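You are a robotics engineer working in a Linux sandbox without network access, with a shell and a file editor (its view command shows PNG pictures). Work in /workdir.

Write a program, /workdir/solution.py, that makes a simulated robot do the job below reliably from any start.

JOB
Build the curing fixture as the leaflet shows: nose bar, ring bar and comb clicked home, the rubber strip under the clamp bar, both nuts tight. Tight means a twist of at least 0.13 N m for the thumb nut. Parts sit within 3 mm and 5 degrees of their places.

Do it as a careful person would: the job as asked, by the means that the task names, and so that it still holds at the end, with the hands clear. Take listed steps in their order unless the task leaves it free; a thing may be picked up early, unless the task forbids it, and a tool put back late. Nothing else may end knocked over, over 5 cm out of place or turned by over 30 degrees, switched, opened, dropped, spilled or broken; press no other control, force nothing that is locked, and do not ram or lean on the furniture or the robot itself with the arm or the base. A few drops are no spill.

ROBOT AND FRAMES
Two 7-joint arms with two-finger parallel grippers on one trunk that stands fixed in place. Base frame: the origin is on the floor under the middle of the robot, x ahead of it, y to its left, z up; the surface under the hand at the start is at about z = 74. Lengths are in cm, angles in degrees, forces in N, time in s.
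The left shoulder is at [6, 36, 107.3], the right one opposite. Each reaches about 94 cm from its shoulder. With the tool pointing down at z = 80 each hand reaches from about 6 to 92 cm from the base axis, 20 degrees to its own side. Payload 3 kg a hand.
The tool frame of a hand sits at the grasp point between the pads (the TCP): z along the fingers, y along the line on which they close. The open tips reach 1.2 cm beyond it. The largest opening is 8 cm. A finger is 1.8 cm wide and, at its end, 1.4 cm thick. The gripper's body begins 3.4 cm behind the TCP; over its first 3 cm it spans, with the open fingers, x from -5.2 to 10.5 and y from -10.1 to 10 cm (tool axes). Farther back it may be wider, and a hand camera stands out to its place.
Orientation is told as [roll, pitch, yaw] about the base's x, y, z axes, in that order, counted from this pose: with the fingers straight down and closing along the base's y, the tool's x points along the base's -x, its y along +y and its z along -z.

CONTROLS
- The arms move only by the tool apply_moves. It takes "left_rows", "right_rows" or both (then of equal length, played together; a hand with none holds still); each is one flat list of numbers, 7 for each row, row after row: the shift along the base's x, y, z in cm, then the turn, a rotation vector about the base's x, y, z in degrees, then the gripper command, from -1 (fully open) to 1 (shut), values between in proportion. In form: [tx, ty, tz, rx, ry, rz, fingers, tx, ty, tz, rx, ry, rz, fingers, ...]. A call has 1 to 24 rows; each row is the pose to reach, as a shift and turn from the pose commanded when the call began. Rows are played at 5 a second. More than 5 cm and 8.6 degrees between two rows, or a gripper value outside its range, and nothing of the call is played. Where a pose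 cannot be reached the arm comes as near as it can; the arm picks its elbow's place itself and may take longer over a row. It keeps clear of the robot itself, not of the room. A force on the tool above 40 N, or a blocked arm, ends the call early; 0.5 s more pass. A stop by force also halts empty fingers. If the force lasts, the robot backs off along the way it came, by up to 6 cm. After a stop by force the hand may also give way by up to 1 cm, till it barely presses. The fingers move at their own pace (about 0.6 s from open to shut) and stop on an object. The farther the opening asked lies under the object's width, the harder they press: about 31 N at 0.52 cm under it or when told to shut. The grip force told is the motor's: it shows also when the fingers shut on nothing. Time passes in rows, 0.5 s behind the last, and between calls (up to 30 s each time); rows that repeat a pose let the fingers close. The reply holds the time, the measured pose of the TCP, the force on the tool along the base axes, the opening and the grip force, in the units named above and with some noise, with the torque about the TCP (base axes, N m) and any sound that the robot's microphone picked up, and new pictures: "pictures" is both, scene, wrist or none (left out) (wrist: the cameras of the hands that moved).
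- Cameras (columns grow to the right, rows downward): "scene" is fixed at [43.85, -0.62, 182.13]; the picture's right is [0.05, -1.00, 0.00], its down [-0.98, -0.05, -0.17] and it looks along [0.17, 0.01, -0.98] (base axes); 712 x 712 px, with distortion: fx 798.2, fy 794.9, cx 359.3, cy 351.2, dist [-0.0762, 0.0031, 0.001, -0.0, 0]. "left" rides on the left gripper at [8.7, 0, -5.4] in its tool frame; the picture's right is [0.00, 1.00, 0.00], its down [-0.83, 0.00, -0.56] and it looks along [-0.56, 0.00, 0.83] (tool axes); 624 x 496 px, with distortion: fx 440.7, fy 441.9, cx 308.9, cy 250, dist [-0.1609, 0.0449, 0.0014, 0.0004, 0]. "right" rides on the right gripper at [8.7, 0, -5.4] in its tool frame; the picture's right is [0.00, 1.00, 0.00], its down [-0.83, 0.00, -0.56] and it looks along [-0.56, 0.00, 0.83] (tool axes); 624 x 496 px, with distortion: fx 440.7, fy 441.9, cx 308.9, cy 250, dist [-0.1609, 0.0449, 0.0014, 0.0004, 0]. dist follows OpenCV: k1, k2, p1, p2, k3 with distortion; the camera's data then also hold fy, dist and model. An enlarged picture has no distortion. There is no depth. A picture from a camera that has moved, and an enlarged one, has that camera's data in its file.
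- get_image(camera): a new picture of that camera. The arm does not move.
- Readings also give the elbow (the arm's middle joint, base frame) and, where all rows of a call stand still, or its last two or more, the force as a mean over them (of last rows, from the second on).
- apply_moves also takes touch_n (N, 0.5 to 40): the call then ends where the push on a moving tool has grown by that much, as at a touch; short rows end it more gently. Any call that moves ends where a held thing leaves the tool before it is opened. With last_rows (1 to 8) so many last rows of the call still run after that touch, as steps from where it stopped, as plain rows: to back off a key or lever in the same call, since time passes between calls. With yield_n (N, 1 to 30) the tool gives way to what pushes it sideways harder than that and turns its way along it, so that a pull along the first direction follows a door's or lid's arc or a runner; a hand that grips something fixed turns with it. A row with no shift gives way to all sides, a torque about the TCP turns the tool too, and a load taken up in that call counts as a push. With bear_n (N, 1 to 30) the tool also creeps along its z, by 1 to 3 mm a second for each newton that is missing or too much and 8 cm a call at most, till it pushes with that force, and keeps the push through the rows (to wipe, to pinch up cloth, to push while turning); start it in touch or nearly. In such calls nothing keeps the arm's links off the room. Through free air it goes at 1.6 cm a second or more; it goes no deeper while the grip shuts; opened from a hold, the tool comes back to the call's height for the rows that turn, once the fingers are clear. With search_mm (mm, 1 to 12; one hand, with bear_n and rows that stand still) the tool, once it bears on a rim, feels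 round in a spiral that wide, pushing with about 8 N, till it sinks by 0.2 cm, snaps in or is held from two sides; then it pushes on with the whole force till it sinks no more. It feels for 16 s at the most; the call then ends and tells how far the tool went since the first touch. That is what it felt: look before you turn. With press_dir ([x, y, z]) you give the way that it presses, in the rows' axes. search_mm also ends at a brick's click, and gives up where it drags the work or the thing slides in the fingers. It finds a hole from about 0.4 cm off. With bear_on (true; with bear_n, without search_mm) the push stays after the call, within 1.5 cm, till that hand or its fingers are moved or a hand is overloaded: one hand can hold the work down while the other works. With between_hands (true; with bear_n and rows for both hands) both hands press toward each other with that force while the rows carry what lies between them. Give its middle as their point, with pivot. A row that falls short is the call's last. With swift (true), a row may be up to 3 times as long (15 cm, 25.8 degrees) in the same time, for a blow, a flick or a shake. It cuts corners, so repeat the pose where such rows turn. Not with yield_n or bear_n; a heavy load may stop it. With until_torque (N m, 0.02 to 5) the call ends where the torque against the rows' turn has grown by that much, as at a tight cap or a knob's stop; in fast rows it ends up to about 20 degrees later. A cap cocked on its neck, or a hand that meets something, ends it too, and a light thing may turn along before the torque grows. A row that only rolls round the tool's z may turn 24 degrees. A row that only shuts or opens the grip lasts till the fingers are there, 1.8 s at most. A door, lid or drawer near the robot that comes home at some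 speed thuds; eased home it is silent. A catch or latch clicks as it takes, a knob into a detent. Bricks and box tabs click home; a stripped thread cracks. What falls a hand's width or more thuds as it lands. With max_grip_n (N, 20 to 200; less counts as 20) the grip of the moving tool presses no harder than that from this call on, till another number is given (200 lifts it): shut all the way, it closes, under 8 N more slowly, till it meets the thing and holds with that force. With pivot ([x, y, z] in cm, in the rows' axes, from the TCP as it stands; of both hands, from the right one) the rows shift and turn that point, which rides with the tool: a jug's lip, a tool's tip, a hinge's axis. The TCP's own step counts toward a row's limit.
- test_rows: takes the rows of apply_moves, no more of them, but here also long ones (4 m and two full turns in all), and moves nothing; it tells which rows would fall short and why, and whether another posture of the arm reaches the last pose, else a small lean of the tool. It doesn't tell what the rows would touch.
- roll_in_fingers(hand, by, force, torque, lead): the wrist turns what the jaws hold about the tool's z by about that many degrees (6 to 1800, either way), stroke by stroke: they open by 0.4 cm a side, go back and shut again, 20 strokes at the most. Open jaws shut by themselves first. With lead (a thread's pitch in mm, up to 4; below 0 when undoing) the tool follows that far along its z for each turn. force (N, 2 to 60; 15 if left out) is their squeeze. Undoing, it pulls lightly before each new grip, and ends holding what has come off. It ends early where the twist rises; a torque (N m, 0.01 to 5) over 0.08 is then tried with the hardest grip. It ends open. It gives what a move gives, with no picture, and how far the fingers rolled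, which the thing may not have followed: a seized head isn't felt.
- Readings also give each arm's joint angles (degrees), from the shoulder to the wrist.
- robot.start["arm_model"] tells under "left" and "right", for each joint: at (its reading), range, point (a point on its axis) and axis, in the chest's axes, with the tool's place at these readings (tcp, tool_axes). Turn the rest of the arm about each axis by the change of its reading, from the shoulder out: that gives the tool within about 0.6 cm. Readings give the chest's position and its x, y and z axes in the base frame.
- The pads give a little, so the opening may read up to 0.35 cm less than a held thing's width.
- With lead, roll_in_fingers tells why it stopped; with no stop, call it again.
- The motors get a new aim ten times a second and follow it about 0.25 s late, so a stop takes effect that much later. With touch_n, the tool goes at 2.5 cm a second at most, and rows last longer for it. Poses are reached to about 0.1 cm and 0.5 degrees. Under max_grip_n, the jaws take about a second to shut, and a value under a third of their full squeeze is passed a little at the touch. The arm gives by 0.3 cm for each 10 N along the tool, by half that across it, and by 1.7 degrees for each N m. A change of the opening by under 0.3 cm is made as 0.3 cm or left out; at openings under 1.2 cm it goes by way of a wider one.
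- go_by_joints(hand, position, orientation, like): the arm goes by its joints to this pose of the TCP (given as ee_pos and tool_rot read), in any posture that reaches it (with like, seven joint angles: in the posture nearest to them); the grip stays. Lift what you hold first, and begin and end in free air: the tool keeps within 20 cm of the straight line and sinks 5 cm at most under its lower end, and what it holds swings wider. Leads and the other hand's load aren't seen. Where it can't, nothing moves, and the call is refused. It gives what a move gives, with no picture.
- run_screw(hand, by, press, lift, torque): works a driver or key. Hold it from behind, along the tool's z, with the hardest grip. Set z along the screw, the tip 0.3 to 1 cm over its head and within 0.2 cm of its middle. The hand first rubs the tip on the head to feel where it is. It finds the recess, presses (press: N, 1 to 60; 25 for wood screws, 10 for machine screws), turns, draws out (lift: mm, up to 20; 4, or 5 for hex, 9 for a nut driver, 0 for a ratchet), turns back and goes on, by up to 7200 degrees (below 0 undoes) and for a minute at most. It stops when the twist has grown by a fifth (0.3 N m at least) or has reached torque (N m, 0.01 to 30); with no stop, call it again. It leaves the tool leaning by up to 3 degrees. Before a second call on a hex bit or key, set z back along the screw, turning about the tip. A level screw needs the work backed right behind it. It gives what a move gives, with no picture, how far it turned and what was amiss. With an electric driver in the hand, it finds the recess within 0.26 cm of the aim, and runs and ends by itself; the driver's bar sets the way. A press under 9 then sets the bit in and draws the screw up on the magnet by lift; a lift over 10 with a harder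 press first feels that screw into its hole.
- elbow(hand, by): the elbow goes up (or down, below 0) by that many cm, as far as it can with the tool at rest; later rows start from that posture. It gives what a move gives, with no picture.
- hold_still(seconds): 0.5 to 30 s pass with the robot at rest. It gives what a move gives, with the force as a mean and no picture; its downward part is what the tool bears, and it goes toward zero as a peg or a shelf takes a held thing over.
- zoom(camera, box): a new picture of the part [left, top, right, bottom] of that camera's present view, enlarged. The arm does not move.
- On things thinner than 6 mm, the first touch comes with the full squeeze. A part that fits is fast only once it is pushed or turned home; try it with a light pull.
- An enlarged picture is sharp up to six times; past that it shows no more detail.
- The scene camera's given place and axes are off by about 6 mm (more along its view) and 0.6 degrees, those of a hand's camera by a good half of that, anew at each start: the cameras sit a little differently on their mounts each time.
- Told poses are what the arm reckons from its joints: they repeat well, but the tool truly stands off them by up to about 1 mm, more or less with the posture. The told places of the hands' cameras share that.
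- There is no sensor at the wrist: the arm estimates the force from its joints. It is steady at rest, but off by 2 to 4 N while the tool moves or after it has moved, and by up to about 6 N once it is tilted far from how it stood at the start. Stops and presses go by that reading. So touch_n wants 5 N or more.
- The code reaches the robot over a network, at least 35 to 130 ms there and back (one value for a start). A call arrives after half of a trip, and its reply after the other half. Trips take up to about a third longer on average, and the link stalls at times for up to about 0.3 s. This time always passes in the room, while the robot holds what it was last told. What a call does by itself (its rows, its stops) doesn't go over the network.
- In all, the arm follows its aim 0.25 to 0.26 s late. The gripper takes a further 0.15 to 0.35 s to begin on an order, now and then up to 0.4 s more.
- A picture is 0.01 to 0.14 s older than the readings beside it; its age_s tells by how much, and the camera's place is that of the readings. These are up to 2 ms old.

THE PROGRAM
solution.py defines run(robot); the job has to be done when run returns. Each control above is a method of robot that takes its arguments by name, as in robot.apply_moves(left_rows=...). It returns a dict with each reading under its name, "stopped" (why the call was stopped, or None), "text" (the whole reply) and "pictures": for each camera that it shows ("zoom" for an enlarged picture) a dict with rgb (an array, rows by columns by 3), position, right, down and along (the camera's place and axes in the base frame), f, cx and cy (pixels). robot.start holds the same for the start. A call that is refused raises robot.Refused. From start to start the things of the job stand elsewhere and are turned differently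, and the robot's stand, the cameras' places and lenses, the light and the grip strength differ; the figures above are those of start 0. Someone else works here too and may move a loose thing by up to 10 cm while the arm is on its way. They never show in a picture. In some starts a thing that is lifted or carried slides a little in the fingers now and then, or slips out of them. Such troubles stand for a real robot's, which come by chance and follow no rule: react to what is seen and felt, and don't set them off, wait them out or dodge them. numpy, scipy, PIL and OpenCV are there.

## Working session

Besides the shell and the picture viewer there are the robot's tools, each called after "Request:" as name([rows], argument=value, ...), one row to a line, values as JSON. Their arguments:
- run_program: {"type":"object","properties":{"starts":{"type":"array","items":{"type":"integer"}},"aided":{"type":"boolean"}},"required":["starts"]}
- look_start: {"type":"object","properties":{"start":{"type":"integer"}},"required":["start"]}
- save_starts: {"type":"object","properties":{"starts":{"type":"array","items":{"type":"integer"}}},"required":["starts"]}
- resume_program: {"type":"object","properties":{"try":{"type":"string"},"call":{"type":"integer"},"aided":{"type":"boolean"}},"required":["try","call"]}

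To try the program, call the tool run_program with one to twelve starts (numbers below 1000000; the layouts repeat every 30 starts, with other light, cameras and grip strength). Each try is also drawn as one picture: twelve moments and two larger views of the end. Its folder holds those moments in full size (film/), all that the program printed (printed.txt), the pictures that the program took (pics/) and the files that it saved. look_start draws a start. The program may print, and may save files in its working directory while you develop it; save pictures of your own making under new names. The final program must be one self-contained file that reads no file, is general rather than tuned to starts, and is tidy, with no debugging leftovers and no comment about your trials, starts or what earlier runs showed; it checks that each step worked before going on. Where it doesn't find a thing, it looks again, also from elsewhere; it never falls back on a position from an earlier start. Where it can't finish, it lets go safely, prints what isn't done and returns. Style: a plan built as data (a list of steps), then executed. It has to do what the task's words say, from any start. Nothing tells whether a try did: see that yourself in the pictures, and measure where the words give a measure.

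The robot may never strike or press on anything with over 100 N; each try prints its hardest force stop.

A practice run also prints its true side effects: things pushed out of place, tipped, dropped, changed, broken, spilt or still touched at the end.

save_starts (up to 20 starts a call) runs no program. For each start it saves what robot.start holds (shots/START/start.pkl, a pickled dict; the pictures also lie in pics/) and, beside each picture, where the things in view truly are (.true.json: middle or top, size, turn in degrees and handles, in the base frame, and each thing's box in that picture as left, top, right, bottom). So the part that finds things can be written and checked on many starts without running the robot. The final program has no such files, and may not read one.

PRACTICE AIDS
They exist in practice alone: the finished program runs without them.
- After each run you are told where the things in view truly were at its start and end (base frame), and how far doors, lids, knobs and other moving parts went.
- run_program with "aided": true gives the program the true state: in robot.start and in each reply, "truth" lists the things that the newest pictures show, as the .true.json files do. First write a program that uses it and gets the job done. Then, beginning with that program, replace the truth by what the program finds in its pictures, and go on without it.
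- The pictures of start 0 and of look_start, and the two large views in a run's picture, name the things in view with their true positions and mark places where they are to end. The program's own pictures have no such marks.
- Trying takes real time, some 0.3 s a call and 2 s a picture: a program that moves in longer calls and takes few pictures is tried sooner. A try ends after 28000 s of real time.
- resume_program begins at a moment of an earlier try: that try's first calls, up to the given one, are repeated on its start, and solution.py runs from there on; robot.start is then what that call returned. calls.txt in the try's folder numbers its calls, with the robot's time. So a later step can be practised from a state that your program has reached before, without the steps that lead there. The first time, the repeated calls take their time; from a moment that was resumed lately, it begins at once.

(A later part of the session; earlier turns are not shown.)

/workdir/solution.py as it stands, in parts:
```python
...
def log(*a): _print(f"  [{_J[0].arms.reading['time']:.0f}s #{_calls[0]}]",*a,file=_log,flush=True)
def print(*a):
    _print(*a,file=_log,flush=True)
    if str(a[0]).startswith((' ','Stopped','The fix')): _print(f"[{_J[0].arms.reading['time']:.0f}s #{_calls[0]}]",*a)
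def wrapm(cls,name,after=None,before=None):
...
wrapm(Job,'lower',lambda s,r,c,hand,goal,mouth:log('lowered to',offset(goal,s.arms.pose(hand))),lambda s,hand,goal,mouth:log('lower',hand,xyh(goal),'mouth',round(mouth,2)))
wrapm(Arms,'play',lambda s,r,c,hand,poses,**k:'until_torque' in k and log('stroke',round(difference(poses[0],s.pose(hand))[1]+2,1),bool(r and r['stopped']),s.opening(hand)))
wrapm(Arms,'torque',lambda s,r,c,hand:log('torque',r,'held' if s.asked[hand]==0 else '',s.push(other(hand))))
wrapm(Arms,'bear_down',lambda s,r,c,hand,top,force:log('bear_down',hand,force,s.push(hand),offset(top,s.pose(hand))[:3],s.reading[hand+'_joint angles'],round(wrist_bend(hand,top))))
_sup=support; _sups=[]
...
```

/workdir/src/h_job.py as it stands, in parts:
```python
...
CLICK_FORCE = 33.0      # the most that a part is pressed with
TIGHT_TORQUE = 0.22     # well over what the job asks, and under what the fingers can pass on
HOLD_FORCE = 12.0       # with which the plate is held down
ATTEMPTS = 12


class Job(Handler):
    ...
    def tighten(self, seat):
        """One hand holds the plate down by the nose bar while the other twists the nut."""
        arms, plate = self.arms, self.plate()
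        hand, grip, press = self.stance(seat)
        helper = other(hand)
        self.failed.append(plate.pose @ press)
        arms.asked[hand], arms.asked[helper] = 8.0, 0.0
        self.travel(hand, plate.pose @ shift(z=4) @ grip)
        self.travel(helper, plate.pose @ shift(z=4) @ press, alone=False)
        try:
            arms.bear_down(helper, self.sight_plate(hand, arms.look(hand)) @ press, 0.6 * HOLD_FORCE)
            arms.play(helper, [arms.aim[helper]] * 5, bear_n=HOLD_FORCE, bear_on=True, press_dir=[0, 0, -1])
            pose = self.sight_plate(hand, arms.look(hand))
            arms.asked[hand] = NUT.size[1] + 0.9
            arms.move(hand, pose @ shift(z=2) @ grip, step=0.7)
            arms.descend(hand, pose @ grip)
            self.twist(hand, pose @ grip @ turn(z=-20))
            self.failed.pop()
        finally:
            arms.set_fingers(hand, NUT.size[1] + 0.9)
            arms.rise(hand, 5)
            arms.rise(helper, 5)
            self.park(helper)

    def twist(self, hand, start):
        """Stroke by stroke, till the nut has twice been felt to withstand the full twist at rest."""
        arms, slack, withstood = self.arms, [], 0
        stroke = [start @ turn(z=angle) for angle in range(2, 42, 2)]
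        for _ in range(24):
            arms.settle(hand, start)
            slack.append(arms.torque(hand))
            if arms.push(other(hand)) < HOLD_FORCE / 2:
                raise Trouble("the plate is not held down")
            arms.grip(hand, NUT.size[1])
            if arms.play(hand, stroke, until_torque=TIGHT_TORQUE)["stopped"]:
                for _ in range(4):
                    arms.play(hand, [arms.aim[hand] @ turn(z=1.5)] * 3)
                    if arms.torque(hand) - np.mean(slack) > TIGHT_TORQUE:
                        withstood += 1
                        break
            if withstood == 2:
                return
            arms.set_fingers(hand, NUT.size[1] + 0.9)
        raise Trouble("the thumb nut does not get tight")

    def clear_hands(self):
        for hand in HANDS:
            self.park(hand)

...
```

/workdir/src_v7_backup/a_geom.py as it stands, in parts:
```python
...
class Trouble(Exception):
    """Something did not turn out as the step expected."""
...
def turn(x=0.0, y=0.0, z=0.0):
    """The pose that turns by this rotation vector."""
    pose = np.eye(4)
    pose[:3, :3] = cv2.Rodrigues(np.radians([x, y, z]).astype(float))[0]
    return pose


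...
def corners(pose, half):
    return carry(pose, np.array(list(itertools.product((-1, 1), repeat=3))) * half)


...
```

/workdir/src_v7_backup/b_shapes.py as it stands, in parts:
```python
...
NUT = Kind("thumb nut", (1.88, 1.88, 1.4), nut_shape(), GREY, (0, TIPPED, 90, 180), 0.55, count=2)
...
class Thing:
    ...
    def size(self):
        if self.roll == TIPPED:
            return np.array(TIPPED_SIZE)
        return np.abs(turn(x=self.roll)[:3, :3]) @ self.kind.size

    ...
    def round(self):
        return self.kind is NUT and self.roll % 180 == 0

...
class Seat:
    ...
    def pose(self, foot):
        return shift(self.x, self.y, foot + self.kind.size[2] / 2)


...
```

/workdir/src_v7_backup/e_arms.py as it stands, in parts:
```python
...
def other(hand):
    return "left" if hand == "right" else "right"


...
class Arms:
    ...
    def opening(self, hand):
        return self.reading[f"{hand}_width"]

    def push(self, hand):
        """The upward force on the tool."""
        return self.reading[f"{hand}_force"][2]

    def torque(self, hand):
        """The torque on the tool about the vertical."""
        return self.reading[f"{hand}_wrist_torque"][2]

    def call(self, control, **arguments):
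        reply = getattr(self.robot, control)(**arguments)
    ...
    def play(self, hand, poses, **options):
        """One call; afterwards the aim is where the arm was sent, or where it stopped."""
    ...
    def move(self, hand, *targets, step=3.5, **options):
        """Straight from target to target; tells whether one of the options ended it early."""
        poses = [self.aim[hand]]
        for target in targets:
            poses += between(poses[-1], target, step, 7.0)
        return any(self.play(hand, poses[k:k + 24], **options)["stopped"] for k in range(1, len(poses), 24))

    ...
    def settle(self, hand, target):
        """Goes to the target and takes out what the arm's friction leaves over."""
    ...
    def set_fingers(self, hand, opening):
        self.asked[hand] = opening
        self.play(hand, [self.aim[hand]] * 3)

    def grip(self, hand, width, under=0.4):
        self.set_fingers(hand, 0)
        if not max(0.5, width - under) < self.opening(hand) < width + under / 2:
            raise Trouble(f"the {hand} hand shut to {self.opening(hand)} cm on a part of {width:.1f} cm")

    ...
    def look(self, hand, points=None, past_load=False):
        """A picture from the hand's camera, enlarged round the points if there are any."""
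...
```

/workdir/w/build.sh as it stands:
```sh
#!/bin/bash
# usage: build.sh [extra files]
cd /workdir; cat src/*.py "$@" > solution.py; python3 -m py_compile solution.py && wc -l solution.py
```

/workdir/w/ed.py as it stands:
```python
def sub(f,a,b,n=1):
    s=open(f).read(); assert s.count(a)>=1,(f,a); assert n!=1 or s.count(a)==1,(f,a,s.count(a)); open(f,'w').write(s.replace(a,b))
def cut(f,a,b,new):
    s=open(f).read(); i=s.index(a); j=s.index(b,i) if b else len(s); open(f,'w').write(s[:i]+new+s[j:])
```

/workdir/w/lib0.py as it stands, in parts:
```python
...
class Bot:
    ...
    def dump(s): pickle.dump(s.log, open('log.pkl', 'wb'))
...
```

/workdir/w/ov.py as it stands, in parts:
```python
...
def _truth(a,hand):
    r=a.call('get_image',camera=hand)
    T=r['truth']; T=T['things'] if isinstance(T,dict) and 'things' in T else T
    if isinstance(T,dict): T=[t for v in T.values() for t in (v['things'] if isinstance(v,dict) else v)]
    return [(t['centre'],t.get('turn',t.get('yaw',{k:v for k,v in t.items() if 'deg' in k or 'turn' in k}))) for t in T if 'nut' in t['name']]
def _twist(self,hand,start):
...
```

```bash
cd /workdir; ls runs | sed 's/_start.*//' | uniq -c | tr '\n' ' ' | tr -s ' '; echo; grep -l "roll_in_fingers" runs/*/calls.txt | head -20 | tr '\n' ' '; echo; grep -h -i -o "stopped[^.]*twist[^\n]*" runs/0[0-2]*/printed.txt | cut -c1-300 | sort | uniq -c | sort -rn | head; ls w | tr '\n' ' '
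```

```text
 1 003 1 004 1 005 1 006 1 007 1 008 1 009 1 010 1 011 1 012 1 013 1 014 1 015 2 016 1 017 1 018 1 019 1 020 2 021 6 022 1 023 1 024 1 025 1 026 12 027 11 028 4 029 1 030 6 031 1 032 6 033 6 034 1 035 8 036 6 037 1 038 1 039 1 040 8 041 4 042 4 043 10 044 1 045 10 046 2 047 1 048 10 049 1 050 1 051 1 052 12 053 12 054 12 057 2 058 2 059 1 060 1 061 12 062 1 063 
runs/011_start1/calls.txt runs/012_start1/calls.txt runs/013_start1/calls.txt runs/014_start1/calls.txt runs/021_start7/calls.txt runs/022_start11/calls.txt runs/023_start11/calls.txt runs/024_start11/calls.txt runs/029_start33/calls.txt runs/030_start33/calls.txt runs/031_start65/calls.txt runs/031_start67/calls.txt runs/031_start68/calls.txt runs/031_start71/calls.txt runs/031_start74/calls.txt runs/032_start71/calls.txt runs/033_start101/calls.txt runs/033_start110/calls.txt runs/033_start61/calls.txt runs/033_start73/calls.txt 
      1 stopped: the twist at the wrist rose to the torque asked for
      1 stopped': 'the twist at the wrist rose to the torque asked for', 'time': 407.8, 'fi
a.png a1.txt a2.txt b.png ba0.py balk.py build.sh c1.py c2.py chaos.py col.py dbg.py dev.py drag_t.py ed.py exp1.py exp2.py exp3.py exp4.py exp5.py exp6.py exp7.py exp8.py exp9.py exp_common.py exp_res.py fitdbg.py geo1.py geo2.py geo2b.py giveup.py held.pkl held1.py held2.py held3.py held4.py lay.py lib.py lib0.py m0.png m12.png m18.png m20.py m6.png maps.py mc1.txt mc2.txt mc_one.py mc_show.py mont.py moved.py moved_mc.py nutpost.py only_survey.py ov.py plan_mc.py posts.py probe.py resume_fresh.py resume_t.py seat1.py seat2.py seat3.py seat4.py seat5.py seats.pkl shape0.py show.py slips.py solution_v4.py st1.py state.py t.py t1.py t257.py t257b.py t257c.py t_find.py tr.py tr2.py tr3.py trace_only.py tv.py v.png v1.py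 wall.py x_lean.py x_nut.py x_twist.py 
```

```bash
cd /workdir; for r in 011 012 013 014; do echo == $r; tail -n 22 runs/${r}_start1/printed.txt | cut -c1-330; done; cat w/x_twist.py | head -40
```

```text
== 011
left_wrist_torque: [-0.16, 0.46, 0.02]
left_width: 2.07
left_grasp_force: 0.1
left_joint angles: [33.3, -27.9, -42.2, 151.3, -23.5, 52.6, 9.5]
left_elbow: [1.18, 45.79, 138.11]
right_ee_pos: [45.37, 0.44, 79.87]
right_tool_rot: [0.1, 1.3, 21.9]
right_force: [1.0, 1.6, -0.1]
right_mean force: [0.99, 1.57, -0.13]
right_wrist_torque: [-0.33, 0.19, -0.03]
right_width: 2.82
right_grasp_force: 0.1
right_joint angles: [38.2, 26.4, 4.2, 128.3, -2.8, 26.5, 22.6]
right_elbow: [22.5, -22.3, 131.91]
chest position: [-0.01, 0.02, 107.28]
chest axes: [[1.0, 0.0, 0.0], [0.0, 1.0, 0.0], [0.0, 0.0, 1.0]]
fingers rolled: 51.0
strokes: 2
stopped: the twist at the wrist rose to the torque asked for
{'stopped': 'the twist at the wrist rose to the torque asked for', 'time': 407.8, 'fingers rolled': 51.0, 'strokes': 2}
plate [ 0.112  0.156  0.012 -0.004 -0.001 -1.468]
nut [ 4.2   -4.701  2.552  0.122 -0.094  0.   ]
== 012
2 [0.1, 1.3, 19.9] [-0.35, 0.13, 0.06] [1.12, 1.62, 0.25] None None
4 [0.1, 1.3, 17.9] [-0.28, 0.16, 0.06] [1.37, 0.93, 0.42] None None
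6 [0.1, 1.3, 16.1] [-0.24, 0.15, 0.02] [1.52, 0.54, -0.01] None None
8 [0.1, 1.3, 14.2] [-0.26, 0.17, 0.12] [1.12, 1.36, 0.19] None None
10 [0.1, 1.2, 12.2] [-0.24, 0.17, 0.12] [1.8, 1.59, 0.02] None None
12 [0.1, 1.2, 10.1] [-0.28, 0.14, 0.21] [0.73, 1.44, 0.39] None None
14 [0.1, 1.2, 8.3] [-0.3, 0.11, 0.16] [1.27, 1.73, -0.1] None None
16 [-0.2, 1.2, 6.0] [-0.13, 0.15, 0.09] [0.08, 1.51, -0.13] None None
18 [-0.2, 1.2, 4.1] [-0.24, 0.23, 0.15] [1.64, 1.9, 0.21] None None
20 [-0.2, 1.1, 2.2] [-0.36, 0.25, 0.16] [2.01, 2.03, -0.01] None None
24 [-0.2, 1.1, -1.8] [-0.34, 0.27, 0.25] [1.2, 1.67, 0.74] None None
28 [-0.4, 1.2, -6.2] [-0.38, 0.18, 0.16] [1.34, 2.91, 0.5] None None
32 [-0.4, 1.2, -10.0] [-0.46, 0.22, 0.15] [3.59, 2.54, 0.07] None None
36 [-0.4, 1.2, -14.1] [-0.36, 0.18, 0.2] [1.18, 3.06, -0.28] None None
40 [-0.6, 1.1, -17.9] [-0.42, 0.07, 0.1] [1.68, 3.29, -0.27] None None
44 [-0.5, 1.1, -21.9] [-0.3, 0.21, 0.1] [1.05, 2.56, 0.91] None None
48 [-0.7, 0.9, -26.1] [-0.29, 0.01, 0.06] [-0.35, 3.21, 0.08] None None
52 [-0.6, 0.9, -30.1] [-0.34, 0.08, 0.19] [2.12, 2.85, -0.21] None None
56 [-0.8, 0.8, -33.9] [-0.44, 0.12, 0.23] [0.96, 3.56, -0.4] None None
60 [-0.7, 0.8, -38.0] [-0.55, 0.05, 0.22] [2.14, 3.62, -0.31] None None
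64 [-0.8, 0.6, -41.7] [-0.56, 0.15, 0.16] [1.54, 3.63, -0.18] None None
t=437.5 ee_pos: [45.38, 0.38, 79.88] | tool_rot: [-0.8, 0.6, -42.2] | force: [0.2, 3.6, -0.7] | mean force: [0.59, 3.85, -0.74] | wrist_torque: [-0.57, 0.2, 0.06] | width: 2.79 | grasp_force: 0.0
== 013
91 [-0.1, 0.0, -25.1] (np.float64(0.09), np.float64(0.007)) None None
92 [-0.1, 0.0, -25.9] (np.float64(0.055), np.float64(0.005)) None None
94 [-0.1, 0.0, -27.7] (np.float64(0.098), np.float64(0.008)) None None
97 [-0.1, 0.0, -30.8] (np.float64(0.058), np.float64(0.015)) None None
100 [-0.1, 0.0, -33.9] (np.float64(0.112), np.float64(0.013)) None None
105 [-0.1, 0.0, -39.1] (np.float64(0.092), np.float64(0.008)) None None
110 [0.0, 0.0, -44.0] (np.float64(0.048), np.float64(0.018)) None None
115 [0.0, 0.0, -49.2] (np.float64(-0.032), np.float64(0.004)) None None
120 [0.0, 0.1, -54.4] (np.float64(0.008), np.float64(0.004)) None None
open (np.float64(0.068), np.float64(0.004)) t=696.2 ee_pos: [55.67, -7.89, 79.15] | tool_rot: [-0.1, -29.7, 140.8] | force: [-0.4, 4.1, 12.9] | mean force: [-0.39, 3.98, 12.9] | still pressing with: 12 | wrist_torque: [-0.41, -0.09, 0.26] | width: 0.0 | grasp_force: 26.5
free (np.float64(0.022), np.float64(0.004))
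t=712.3 ee_pos: [45.42, 0.47, 79.9] | tool_rot: [-0.1, -0.1, -24.1] | force: [1.5, 0.1, -0.9] | mean force: [1.51, -0.13, -0.95] | wrist_torque: [-0.07, 0.2, 0.08] | width: 1.77 | grasp_force: 36.1 (np.float64(0.063), np.float64(0.017))
121 [-0.1, -0.1, -24.9] (np.float64(0.035), np.float64(0.015)) None None
122 [-0.1, -0.1, -25.8] (np.float64(0.04), np.float64(0.012)) None None
124 [-0.1, -0.1, -27.8] (np.float64(0.09), np.float64(0.017)) None None
127 [-0.1, -0.1, -30.9] (np.float64(0.048), np.float64(0.013)) None None
130 [0.0, -0.2, -33.7] (np.float64(0.122), np.float64(0.008)) None None
135 [0.0, -0.2, -38.9] (np.float64(0.055), np.float64(0.018)) None None
140 [0.1, -0.1, -44.0] (np.float64(0.088), np.float64(0.051)) None None
145 [0.1, -0.2, -49.1] (np.float64(0.003), np.float64(0.031)) None None
150 [0.1, -0.1, -54.2] (np.float64(-0.012), np.float64(0.033)) None None
open (np.float64(-0.063), np.float64(0.005)) t=766.2 ee_pos: [55.68, -7.88, 79.15] | tool_rot: [0.0, -29.8, 140.7] | force: [-2.3, 2.6, 11.1] | mean force: [-2.3, 2.68, 11.11] | still pressing with: 12 | wrist_torque: [-0.4, -0.06, 0.27] | width: 0.0 | grasp_force: 26.3
== 014
{'name': 'fixture plate', 'centre': [50.3, -3.5, 76.6], 'size': [11.0, 12.4, 5.2], 'yaw': -170.0, 'tilt': 0, 'foot_top_z': [74.0, 79.2]}
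[('fixtu', -170.0, [50.3, -3.5, 76.6]), ('thumb', 44.0, [45.3, 0.4, 79.0])]
0.05 w 1.7 rolled 1.2 tz 0.02 0.12 1.7 None stopped in row 3 (left hand): the torque grew by the amount asked; the [('fixtu', -170.0, [50.3, -3.5, 76.6]), ('thumb', 43.0, [45.3, 0.4, 79.0])]
0.08 w 1.7 rolled 30.1 tz 0.07 -0.03 1.7 None  [('fixtu', -170.0, [50.3, -3.4, 76.6]), ('thumb', 13.0, [45.4, 0.5, 79.0])]
0.1 w 1.8 rolled 29.9 tz 0.06 0.03 1.8 None  [('fixtu', -170.0, [50.3, -3.4, 76.6]), ('thumb', -17.0, [45.4, 0.5, 79.0])]
0.13 w 1.8 rolled 18.2 tz -0.01 0.02 1.7 None stopped in row 10 (left hand): the torque grew by the amount asked; th [('fixtu', -170.0, [50.3, -3.4, 76.6]), ('thumb', -20.0, [45.4, 0.5, 79.0])]
0.13 w 1.8 rolled 29.6 tz 0.07 -0.01 1.7 None  [('fixtu', -170.0, [50.3, -3.4, 76.6]), ('thumb', -31.0, [45.3, 0.4, 79.0])]
0.16 w 1.8 rolled 0.6 tz 0.02 0.08 1.8 None stopped in row 2 (left hand): the torque grew by the amount asked; the [('fixtu', -170.0, [50.3, -3.4, 76.6]), ('thumb', -34.0, [45.3, 0.4, 79.0])]
0.16 w 1.77 rolled 0.9 tz 0.11 0.0 1.77 None stopped in row 2 (left hand): the torque grew by the amount asked; the [('fixtu', -170.0, [50.3, -3.4, 76.6]), ('thumb', -35.0, [45.4, 0.4, 79.1])]
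0.2 w 1.77 rolled 1.7 tz 0.0 0.04 1.77 None stopped in row 3 (left hand): the torque grew by the amount asked; the [('fixtu', -170.0, [50.3, -3.4, 76.6]), ('thumb', -37.0, [45.4, 0.5, 79.0])]
0.2 w 1.77 rolled 7.7 tz 0.06 0.02 1.77 None stopped in row 5 (left hand): the torque grew by the amount asked; the [('fixtu', -170.0, [50.3, -3.4, 76.6]), ('thumb', -45.0, [45.4, 0.5, 79.0])]
0.25 w 1.7 rolled 29.7 tz 0.12 0.04 1.8 None  [('fixtu', -170.0, [50.3, -3.4, 76.6]), ('thumb', -56.0, [45.4, 0.5, 79.0])]
0.25 w 1.73 rolled 11.8 tz -0.07 0.0 1.7 None stopped in row 7 (left hand): the torque grew by the amount asked; the [('fixtu', -170.0, [50.3, -3.4, 76.6]), ('thumb', -56.0, [45.4, 0.5, 79.0])]
0.3 w 1.73 rolled 11.6 tz -0.02 0.0 1.7 None stopped in row 7 (left hand): the torque grew by the amount asked; the [('fixtu', -170.0, [50.3, -3.4, 76.6]), ('thumb', -56.0, [45.4, 0.5, 79.0])]
0.3 w 1.73 rolled 11.1 tz 0.05 0.1 1.7 None stopped in row 7 (left hand): the torque grew by the amount asked; the [('fixtu', -170.0, [50.3, -3.4, 76.6]), ('thumb', -56.0, [45.4, 0.5, 79.0])]
0.4 w 1.77 rolled 29.4 tz 0.02 0.22 1.8 None  [('fixtu', -170.0, [50.4, -3.4, 76.6]), ('thumb', -58.0, [45.4, 0.5, 79.0])]
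0.5 w 1.77 rolled 29.7 tz -0.02 0.22 1.8 None  [('fixtu', -170.0, [50.3, -3.4, 76.6]), ('thumb', -59.0, [45.4, 0.5, 79.0])]
0.7 w 1.77 rolled 16.7 tz -0.24 0.23 1.7 None stopped in row 10 (left hand): the torque grew by the amount asked; th [('fixtu', -170.0, [50.3, -3.4, 76.6]), ('thumb', -60.0, [45.4, 0.5, 79.0])]
STATE='/workdir/runs/029_start33/state0423.pkl'
def _twist(self,hand,start):
    a=self.arms
    def T(): return np.r_[a.reading[hand+'_wrist_torque'][2],a.reading[hand+'_force']]
    for n in range(12):
        a.settle(hand,start); t0=T()
        if n>0: a.grip(hand,NUT.size[1])
        t1=T(); out=[]; g=a.reading[hand+'_grasp_force']
        if n in(0,2,6,9,11):
            for ang in (2,4,6,9,12,16,22,30,40):
                a.play(hand,[start@turn(z=ang)],until_torque=5); out.append(f"{difference(start,a.pose(hand))[1]:.0f}:{T()[0]}")
        else:
            r=a.play(hand,[start@turn(z=angle) for angle in range(2,42,2)],until_torque=.24); out=[round(difference(start,a.pose(hand))[1],1),bool(r['stopped']),T()]
        _print(n,'open',t0,'shut',t1,g,*out)
        a.set_fingers(hand,NUT.size[1]+.9)
    _print(r['text'][-700:])
Job.twist=_twist
PLAN=[PLAN[17]]
```

```bash
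cd /workdir; python3 - <<'E'
import sys; sys.path.insert(0,'w')
from ed import *
cut('w/ov.py','def _twist','Job.twist','''def _twist(self,hand,start):
    arms=self.arms
    for k in range(8):
        arms.settle(hand,start)
        tr=_truth(arms,hand); v=arms.look(hand,corners(arms.pose(hand),np.array([1.5,1.5,1.5]))); cv2.imwrite(f'n{k}.png',v.rgb[...,::-1])
        arms.grip(hand,NUT.size[1]); ts=[]; ws=[arms.opening(hand)]
        for j in range(13):
            arms.play(hand,[start@turn(z=4*j+4)]); ts.append(arms.reading[hand+'_wrist_torque'][2]); ws.append(arms.opening(hand))
        print(' ',tr[0][1],'w',*[round(100*w)-100 for w in ws],'t',*[round(100*t) for t in ts])
        arms.set_fingers(hand,NUT.size[1]+.9)
''')
E
w/build.sh w/dev.py w/ov.py
```

```text
2276 solution.py
```

Request:
resume_program(try="062_start333", call=659, aided=true)

```text
start 333: the program ran to its end; ended at 1481 s after 169 calls; force stops 0; side effects: none; picture: runs/064_start333/film.png
truly, at the start (base frame, cm): fixture plate middle [65.6, -0.8, 76.6], turned 103.0 degrees; rubber strip middle [43.9, 7.8, 74.4], turned 62.0 degrees; clamp bar middle [63.3, 16.4, 74.4], turned 81.0 degrees; slotted nose bar middle [55.1, -29.3, 74.4], turned -75.0 degrees; brass ring bar middle [50.6, -2.3, 74.4], turned 13.0 degrees; cord comb middle [41.9, -10.0, 74.5], turned 134.0 degrees; thumb nut middle [56.0, -15.6, 74.7], turned 85.0 degrees; thumb nut middle [59.5, -10.4, 74.7], turned 15.0 degrees; blue connector middle [64.0, 38.0, 77.2], turned -90.0 degrees; beige connector middle [64.0, 41.2, 77.2], turned -90.0 degrees; blue connector middle [64.0, 44.4, 77.2], turned -90.0 degrees; teal connector middle [64.0, 47.6, 77.2], turned -90.0 degrees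; connector rack middle [64.0, 46.0, 74.8], turned -90.0 degrees; beige connector middle [64.0, 50.8, 77.2], turned -90.0 degrees; teal connector middle [64.0, 54.0, 77.2], turned -90.0 degrees; holder knob middle [73.5, 50.0, 75.4], turned -90.0 degrees
truly, at the end (base frame, cm): fixture plate middle [46.3, 8.6, 76.6], turned 175.0 degrees; rubber strip middle [46.6, 13.2, 77.1], turned 175.0 degrees; clamp bar middle [46.6, 13.2, 77.9], turned 176.0 degrees; slotted nose bar middle [45.9, 3.8, 77.2], turned -5.0 degrees; brass ring bar middle [46.1, 7.0, 77.2], turned 175.0 degrees; cord comb middle [46.4, 10.0, 77.7], turned 176.0 degrees; thumb nut middle [42.5, 13.6, 79.0], turned -7.0 degrees; thumb nut middle [50.8, 12.9, 79.0], turned -130.0 degrees; blue connector middle [64.0, 38.0, 77.2], turned -90.0 degrees; beige connector middle [64.0, 41.2, 77.2], turned -90.0 degrees; blue connector middle [64.0, 44.4, 77.2], turned -90.0 degrees; connector rack middle [64.0, 46.0, 74.8], turned -90.0 degrees; teal connector middle [64.0, 47.6, 77.2], turned -90.0 degrees
[1350s #686]   -163.0 w 79 79 79 79 79 79 79 79 79 79 79 79 79 79 t 31 23 22 23 25 24 13 10 9 4 24 25 19
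[1367s #706]   145.0 w 81 81 81 81 81 81 81 81 81 81 81 81 81 81 t 5 20 2 6 22 20 17 11 10 19 23 0 10
[1385s #726]   92.0 w 79 79 79 79 79 79 79 79 79 79 79 79 79 79 t 9 15 18 24 16 7 21 27 19 34 32 28 1
[1402s #746]   40.0 w 77 77 77 77 77 77 77 77 77 79 81 81 81 79 t 28 25 33 33 55 57 40 43 39 28 32 21 29
[1420s #766]   9.0 w 81 81 79 77 73 69 69 69 71 73 77 79 81 81 t 37 31 28 28 23 44 39 47 39 46 39 55 40
[1436s #784]   0.0 w 79 81 81 81 79 77 75 71 69 71 73 77 79 81 t 27 40 34 24 36 15 22 32 48 37 28 31 27
[1454s #804]   -2.0 w 79 79 81 81 81 79 77 73 69 69 73 75 79 81 t 58 43 44 25 28 35 23 30 46 22 36 33 40
[1471s #823]   -5.0 w 77 79 81 81 81 81 79 75 71 69 69 73 77 79 t 52 46 49 27 15 31 19 2 26 42 51 58 44
[1481s #828] The fixture is built.
```

```bash
cd /workdir; python3 - <<'E'
import sys; sys.path.insert(0,'w')
from ed import *
f='src/h_job.py'
sub(f,'''TIGHT_TORQUE = 0.22     # well over what the job asks, and under what the fingers can pass on
HOLD_FORCE = 12.0       # with which the plate is held down
''','''HOLD_FORCE = 12.0       # with which the plate is held down
STROKE = 56             # of a twist, in degrees: more than from one corner of a nut's knurl to the next
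KNURL_RISE = 0.05       # the knurl forces slipping fingers apart by more than this
''')
sub(f,"self.twist(hand, pose @ grip @ turn(z=-20))","self.twist(hand, pose @ grip @ turn(z=-STROKE / 2))")
cut(f,'    def twist(self','    def clear_hands','''    def twist(self, hand, start):
        """Stroke by stroke, till the hardest grip slips round the nut twice running.

        That takes about 0.2 N m, well over what the job asks. The told torque is too rough to go by.
        """
        arms, withstood = self.arms, 0
        for _ in range(24):
            arms.settle(hand, start)
            if arms.push(other(hand)) < HOLD_FORCE / 2:
                raise Trouble("the plate is not held down")
            arms.grip(hand, NUT.size[1])
            openings = [arms.opening(hand)]
            for angle in range(8, STROKE + 1, 8):
                arms.move(hand, start @ turn(z=angle))
                openings.append(arms.opening(hand))
            slipped = np.max(openings - np.minimum.accumulate(openings)) > KNURL_RISE
            withstood = withstood + 1 if slipped else 0
            if withstood == 2:
                return
            arms.set_fingers(hand, NUT.size[1] + 0.9)
        raise Trouble("the thumb nut does not get tight")

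''')
sub('src/e_arms.py','''    def torque(self, hand):
        """The torque on the tool about the vertical."""
        return self.reading[f"{hand}_wrist_torque"][2]

''','')
f='w/dev.py'
cut(f,"wrapm(Arms,'play',lambda","wrapm(Arms,'bear_down'",'''_tw=[None]
def _tw0(s,hand,start): _tw[0]=dict(hand=hand,rows=[],all=[])
def _flush():
    t=_tw[0]
    if t and len(t['rows'])>2:
        r=np.array(t['rows']); t['all'].append(r); log('stroke',t['hand'],'w',*np.int32(np.rint(100*r[:,0]-100)),'t',*np.int32(np.rint(100*r[:,1])),'g',r[:,2].mean().round(1),'yaw',(r[-1,3]-r[0,3]).round(1))
    if t: t['rows']=[]
def _tw1(s,r,c,hand,start):
    _flush(); A=_tw[0]['all']; _tw[0]=None
    _print('NUT',len(A),file=_log)
    if len(A): pickle.dump(A,open(f'twist{_calls[0]:04d}.pkl','wb'))
wrapm(Job,'twist',_tw1,_tw0)
def _pl(s,r,c,hand,poses,**k):
    t=_tw[0]
    if t and hand==t['hand']:
        if s.asked[hand]==0: t['rows'].append((s.opening(hand),s.reading[hand+'_wrist_torque'][2],s.reading[hand+'_grasp_force'],s.reading[hand+'_tool_rot'][2]))
        else: _flush()
wrapm(Arms,'play',_pl)
''')
E
grep -n "torque" src/*.py; (echo "STATE='/workdir/runs/062_start333/state0556.pkl'"; cat w/resume_t.py; echo "PLAN=PLAN[16:]") > w/ov.py;  w/build.sh w/dev.py w/ov.py
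```

```text
src/h_job.py:152:            reply = arms.spin(hand, by=360 * turns, force=15, torque=0.1, lead=10 * THREAD_PITCH)
src/h_job.py:196:        That takes about 0.2 N m, well over what the job asks. The told torque is too rough to go by.
2274 solution.py
```

Request:
resume_program(try="062_start333", call=556)

```text
start 333: the program ran to its end; ended at 1423 s after 207 calls; force stops 0; side effects: none; picture: runs/065_start333/film.png
truly, at the start (base frame, cm): fixture plate middle [65.6, -0.8, 76.6], turned 103.0 degrees; rubber strip middle [43.9, 7.8, 74.4], turned 62.0 degrees; clamp bar middle [63.3, 16.4, 74.4], turned 81.0 degrees; slotted nose bar middle [55.1, -29.3, 74.4], turned -75.0 degrees; brass ring bar middle [50.6, -2.3, 74.4], turned 13.0 degrees; cord comb middle [41.9, -10.0, 74.5], turned 134.0 degrees; thumb nut middle [56.0, -15.6, 74.7], turned 85.0 degrees; thumb nut middle [59.5, -10.4, 74.7], turned 15.0 degrees; blue connector middle [64.0, 38.0, 77.2], turned -90.0 degrees; beige connector middle [64.0, 41.2, 77.2], turned -90.0 degrees; blue connector middle [64.0, 44.4, 77.2], turned -90.0 degrees; teal connector middle [64.0, 47.6, 77.2], turned -90.0 degrees; connector rack middle [64.0, 46.0, 74.8], turned -90.0 degrees; beige connector middle [64.0, 50.8, 77.2], turned -90.0 degrees; teal connector middle [64.0, 54.0, 77.2], turned -90.0 degrees; holder knob middle [73.5, 50.0, 75.4], turned -90.0 degrees
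truly, at the end (base frame, cm): fixture plate middle [46.3, 8.7, 76.6], turned 175.0 degrees; rubber strip middle [46.8, 13.3, 77.1], turned 175.0 degrees; clamp bar middle [46.8, 13.3, 77.9], turned 175.0 degrees; slotted nose bar middle [45.9, 3.9, 77.2], turned -5.0 degrees; brass ring bar middle [46.2, 7.1, 77.2], turned 175.0 degrees; cord comb middle [46.4, 10.0, 77.7], turned 175.0 degrees; thumb nut middle [42.5, 13.7, 79.0], turned -11.0 degrees; thumb nut middle [50.9, 13.0, 79.0], turned -146.0 degrees; blue connector middle [64.0, 38.0, 77.2], turned -90.0 degrees; beige connector middle [64.0, 41.2, 77.2], turned -90.0 degrees; blue connector middle [64.0, 44.4, 77.2], turned -90.0 degrees; teal connector middle [64.0, 47.6, 77.2], turned -90.0 degrees; connector rack middle [64.0, 46.0, 74.8], turned -90.0 degrees
[1423s #763] The fixture is built.
```

```bash
cd /workdir; grep -e stroke -e "^t" -e NUT runs/065_start333/log.txt | cut -c1-200
```

```text
tighten the first nut
  [1185s #581] stroke left w 69 69 69 69 69 69 69 69 t 22 17 18 23 4 27 15 22 g 32.8 yaw -56.2
  [1199s #593] stroke left w 77 77 77 77 77 77 75 75 t 17 35 28 15 23 14 21 12 g 32.9 yaw -55.8
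  [1213s #605] stroke left w 81 81 81 81 81 81 81 81 t 9 11 21 22 30 22 32 37 g 32.9 yaw -55.8
  [1227s #617] stroke left w 79 79 79 79 79 79 81 81 t 3 19 6 18 17 31 46 41 g 32.9 yaw -55.8
  [1240s #628] stroke left w 81 81 77 71 69 69 73 79 t 28 49 40 10 38 49 46 61 g 33.0 yaw -55.6
  [1251s #637] stroke left w 69 75 79 81 79 73 69 75 t 24 41 45 20 25 27 38 32 g 33.2 yaw -55.5
NUT 6
tighten the second nut
  [1290s #663] stroke left w 79 79 79 79 79 79 79 79 t 24 23 29 14 16 19 5 16 g 33.1 yaw -56.1
  [1304s #675] stroke left w 69 69 69 69 69 69 69 69 t 20 16 19 24 14 5 25 44 g 33.0 yaw -56.3
  [1318s #686] stroke left w 77 77 77 77 77 75 69 69 t 6 20 6 16 4 25 16 25 g 33.1 yaw -56.1
  [1332s #698] stroke left w 79 79 77 77 77 73 69 69 t 20 22 22 26 35 17 27 26 g 33.0 yaw -55.8
  [1345s #709] stroke left w 77 71 69 69 69 69 71 75 t 23 17 34 29 48 23 54 52 g 33.0 yaw -55.6
  [1356s #718] stroke left w 69 73 79 81 79 75 69 73 t 19 56 49 36 11 -1 34 36 g 33.0 yaw -55.8
NUT 6
try the first nut again
  [1398s #747] stroke left w 69 71 79 81 81 75 69 75 t 8 54 23 46 31 25 43 65 g 33.0 yaw -55.5
  [1410s #758] stroke left w 69 71 77 81 81 77 69 73 t 21 44 45 41 35 20 24 47 g 32.9 yaw -55.6
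NUT 2
take the hands clear
```

```bash
cd /workdir; w/build.sh w/dev.py; cat > w/tw.py <<'E'
import sys,glob,pickle,numpy as np
for d in sorted(glob.glob(f'/workdir/runs/{sys.argv[1]}*')):
    out=[]
    for f in sorted(glob.glob(d+'/twist*.pkl')):
        A=pickle.load(open(f,'rb'))
        rise=[r[i,1] for r in A[-2:] for i in range(1,len(r)) if r[i,0]-r[i-1,0]>.015]
        free=[t for r in A[:-3] for t in r[1:,1]]
        out.append(f"n{len(A)} g{A[-1][:,2].mean():.0f} rise {[round(float(np.max(r[:,0]-np.minimum.accumulate(r[:,0]))*100)) for r in A[-4:]]} T{np.mean(rise)-np.mean(free) if free and rise else np.nan:.2f}")
    print(d[-8:],' | '.join(out))
E
```

```text
2258 solution.py
```

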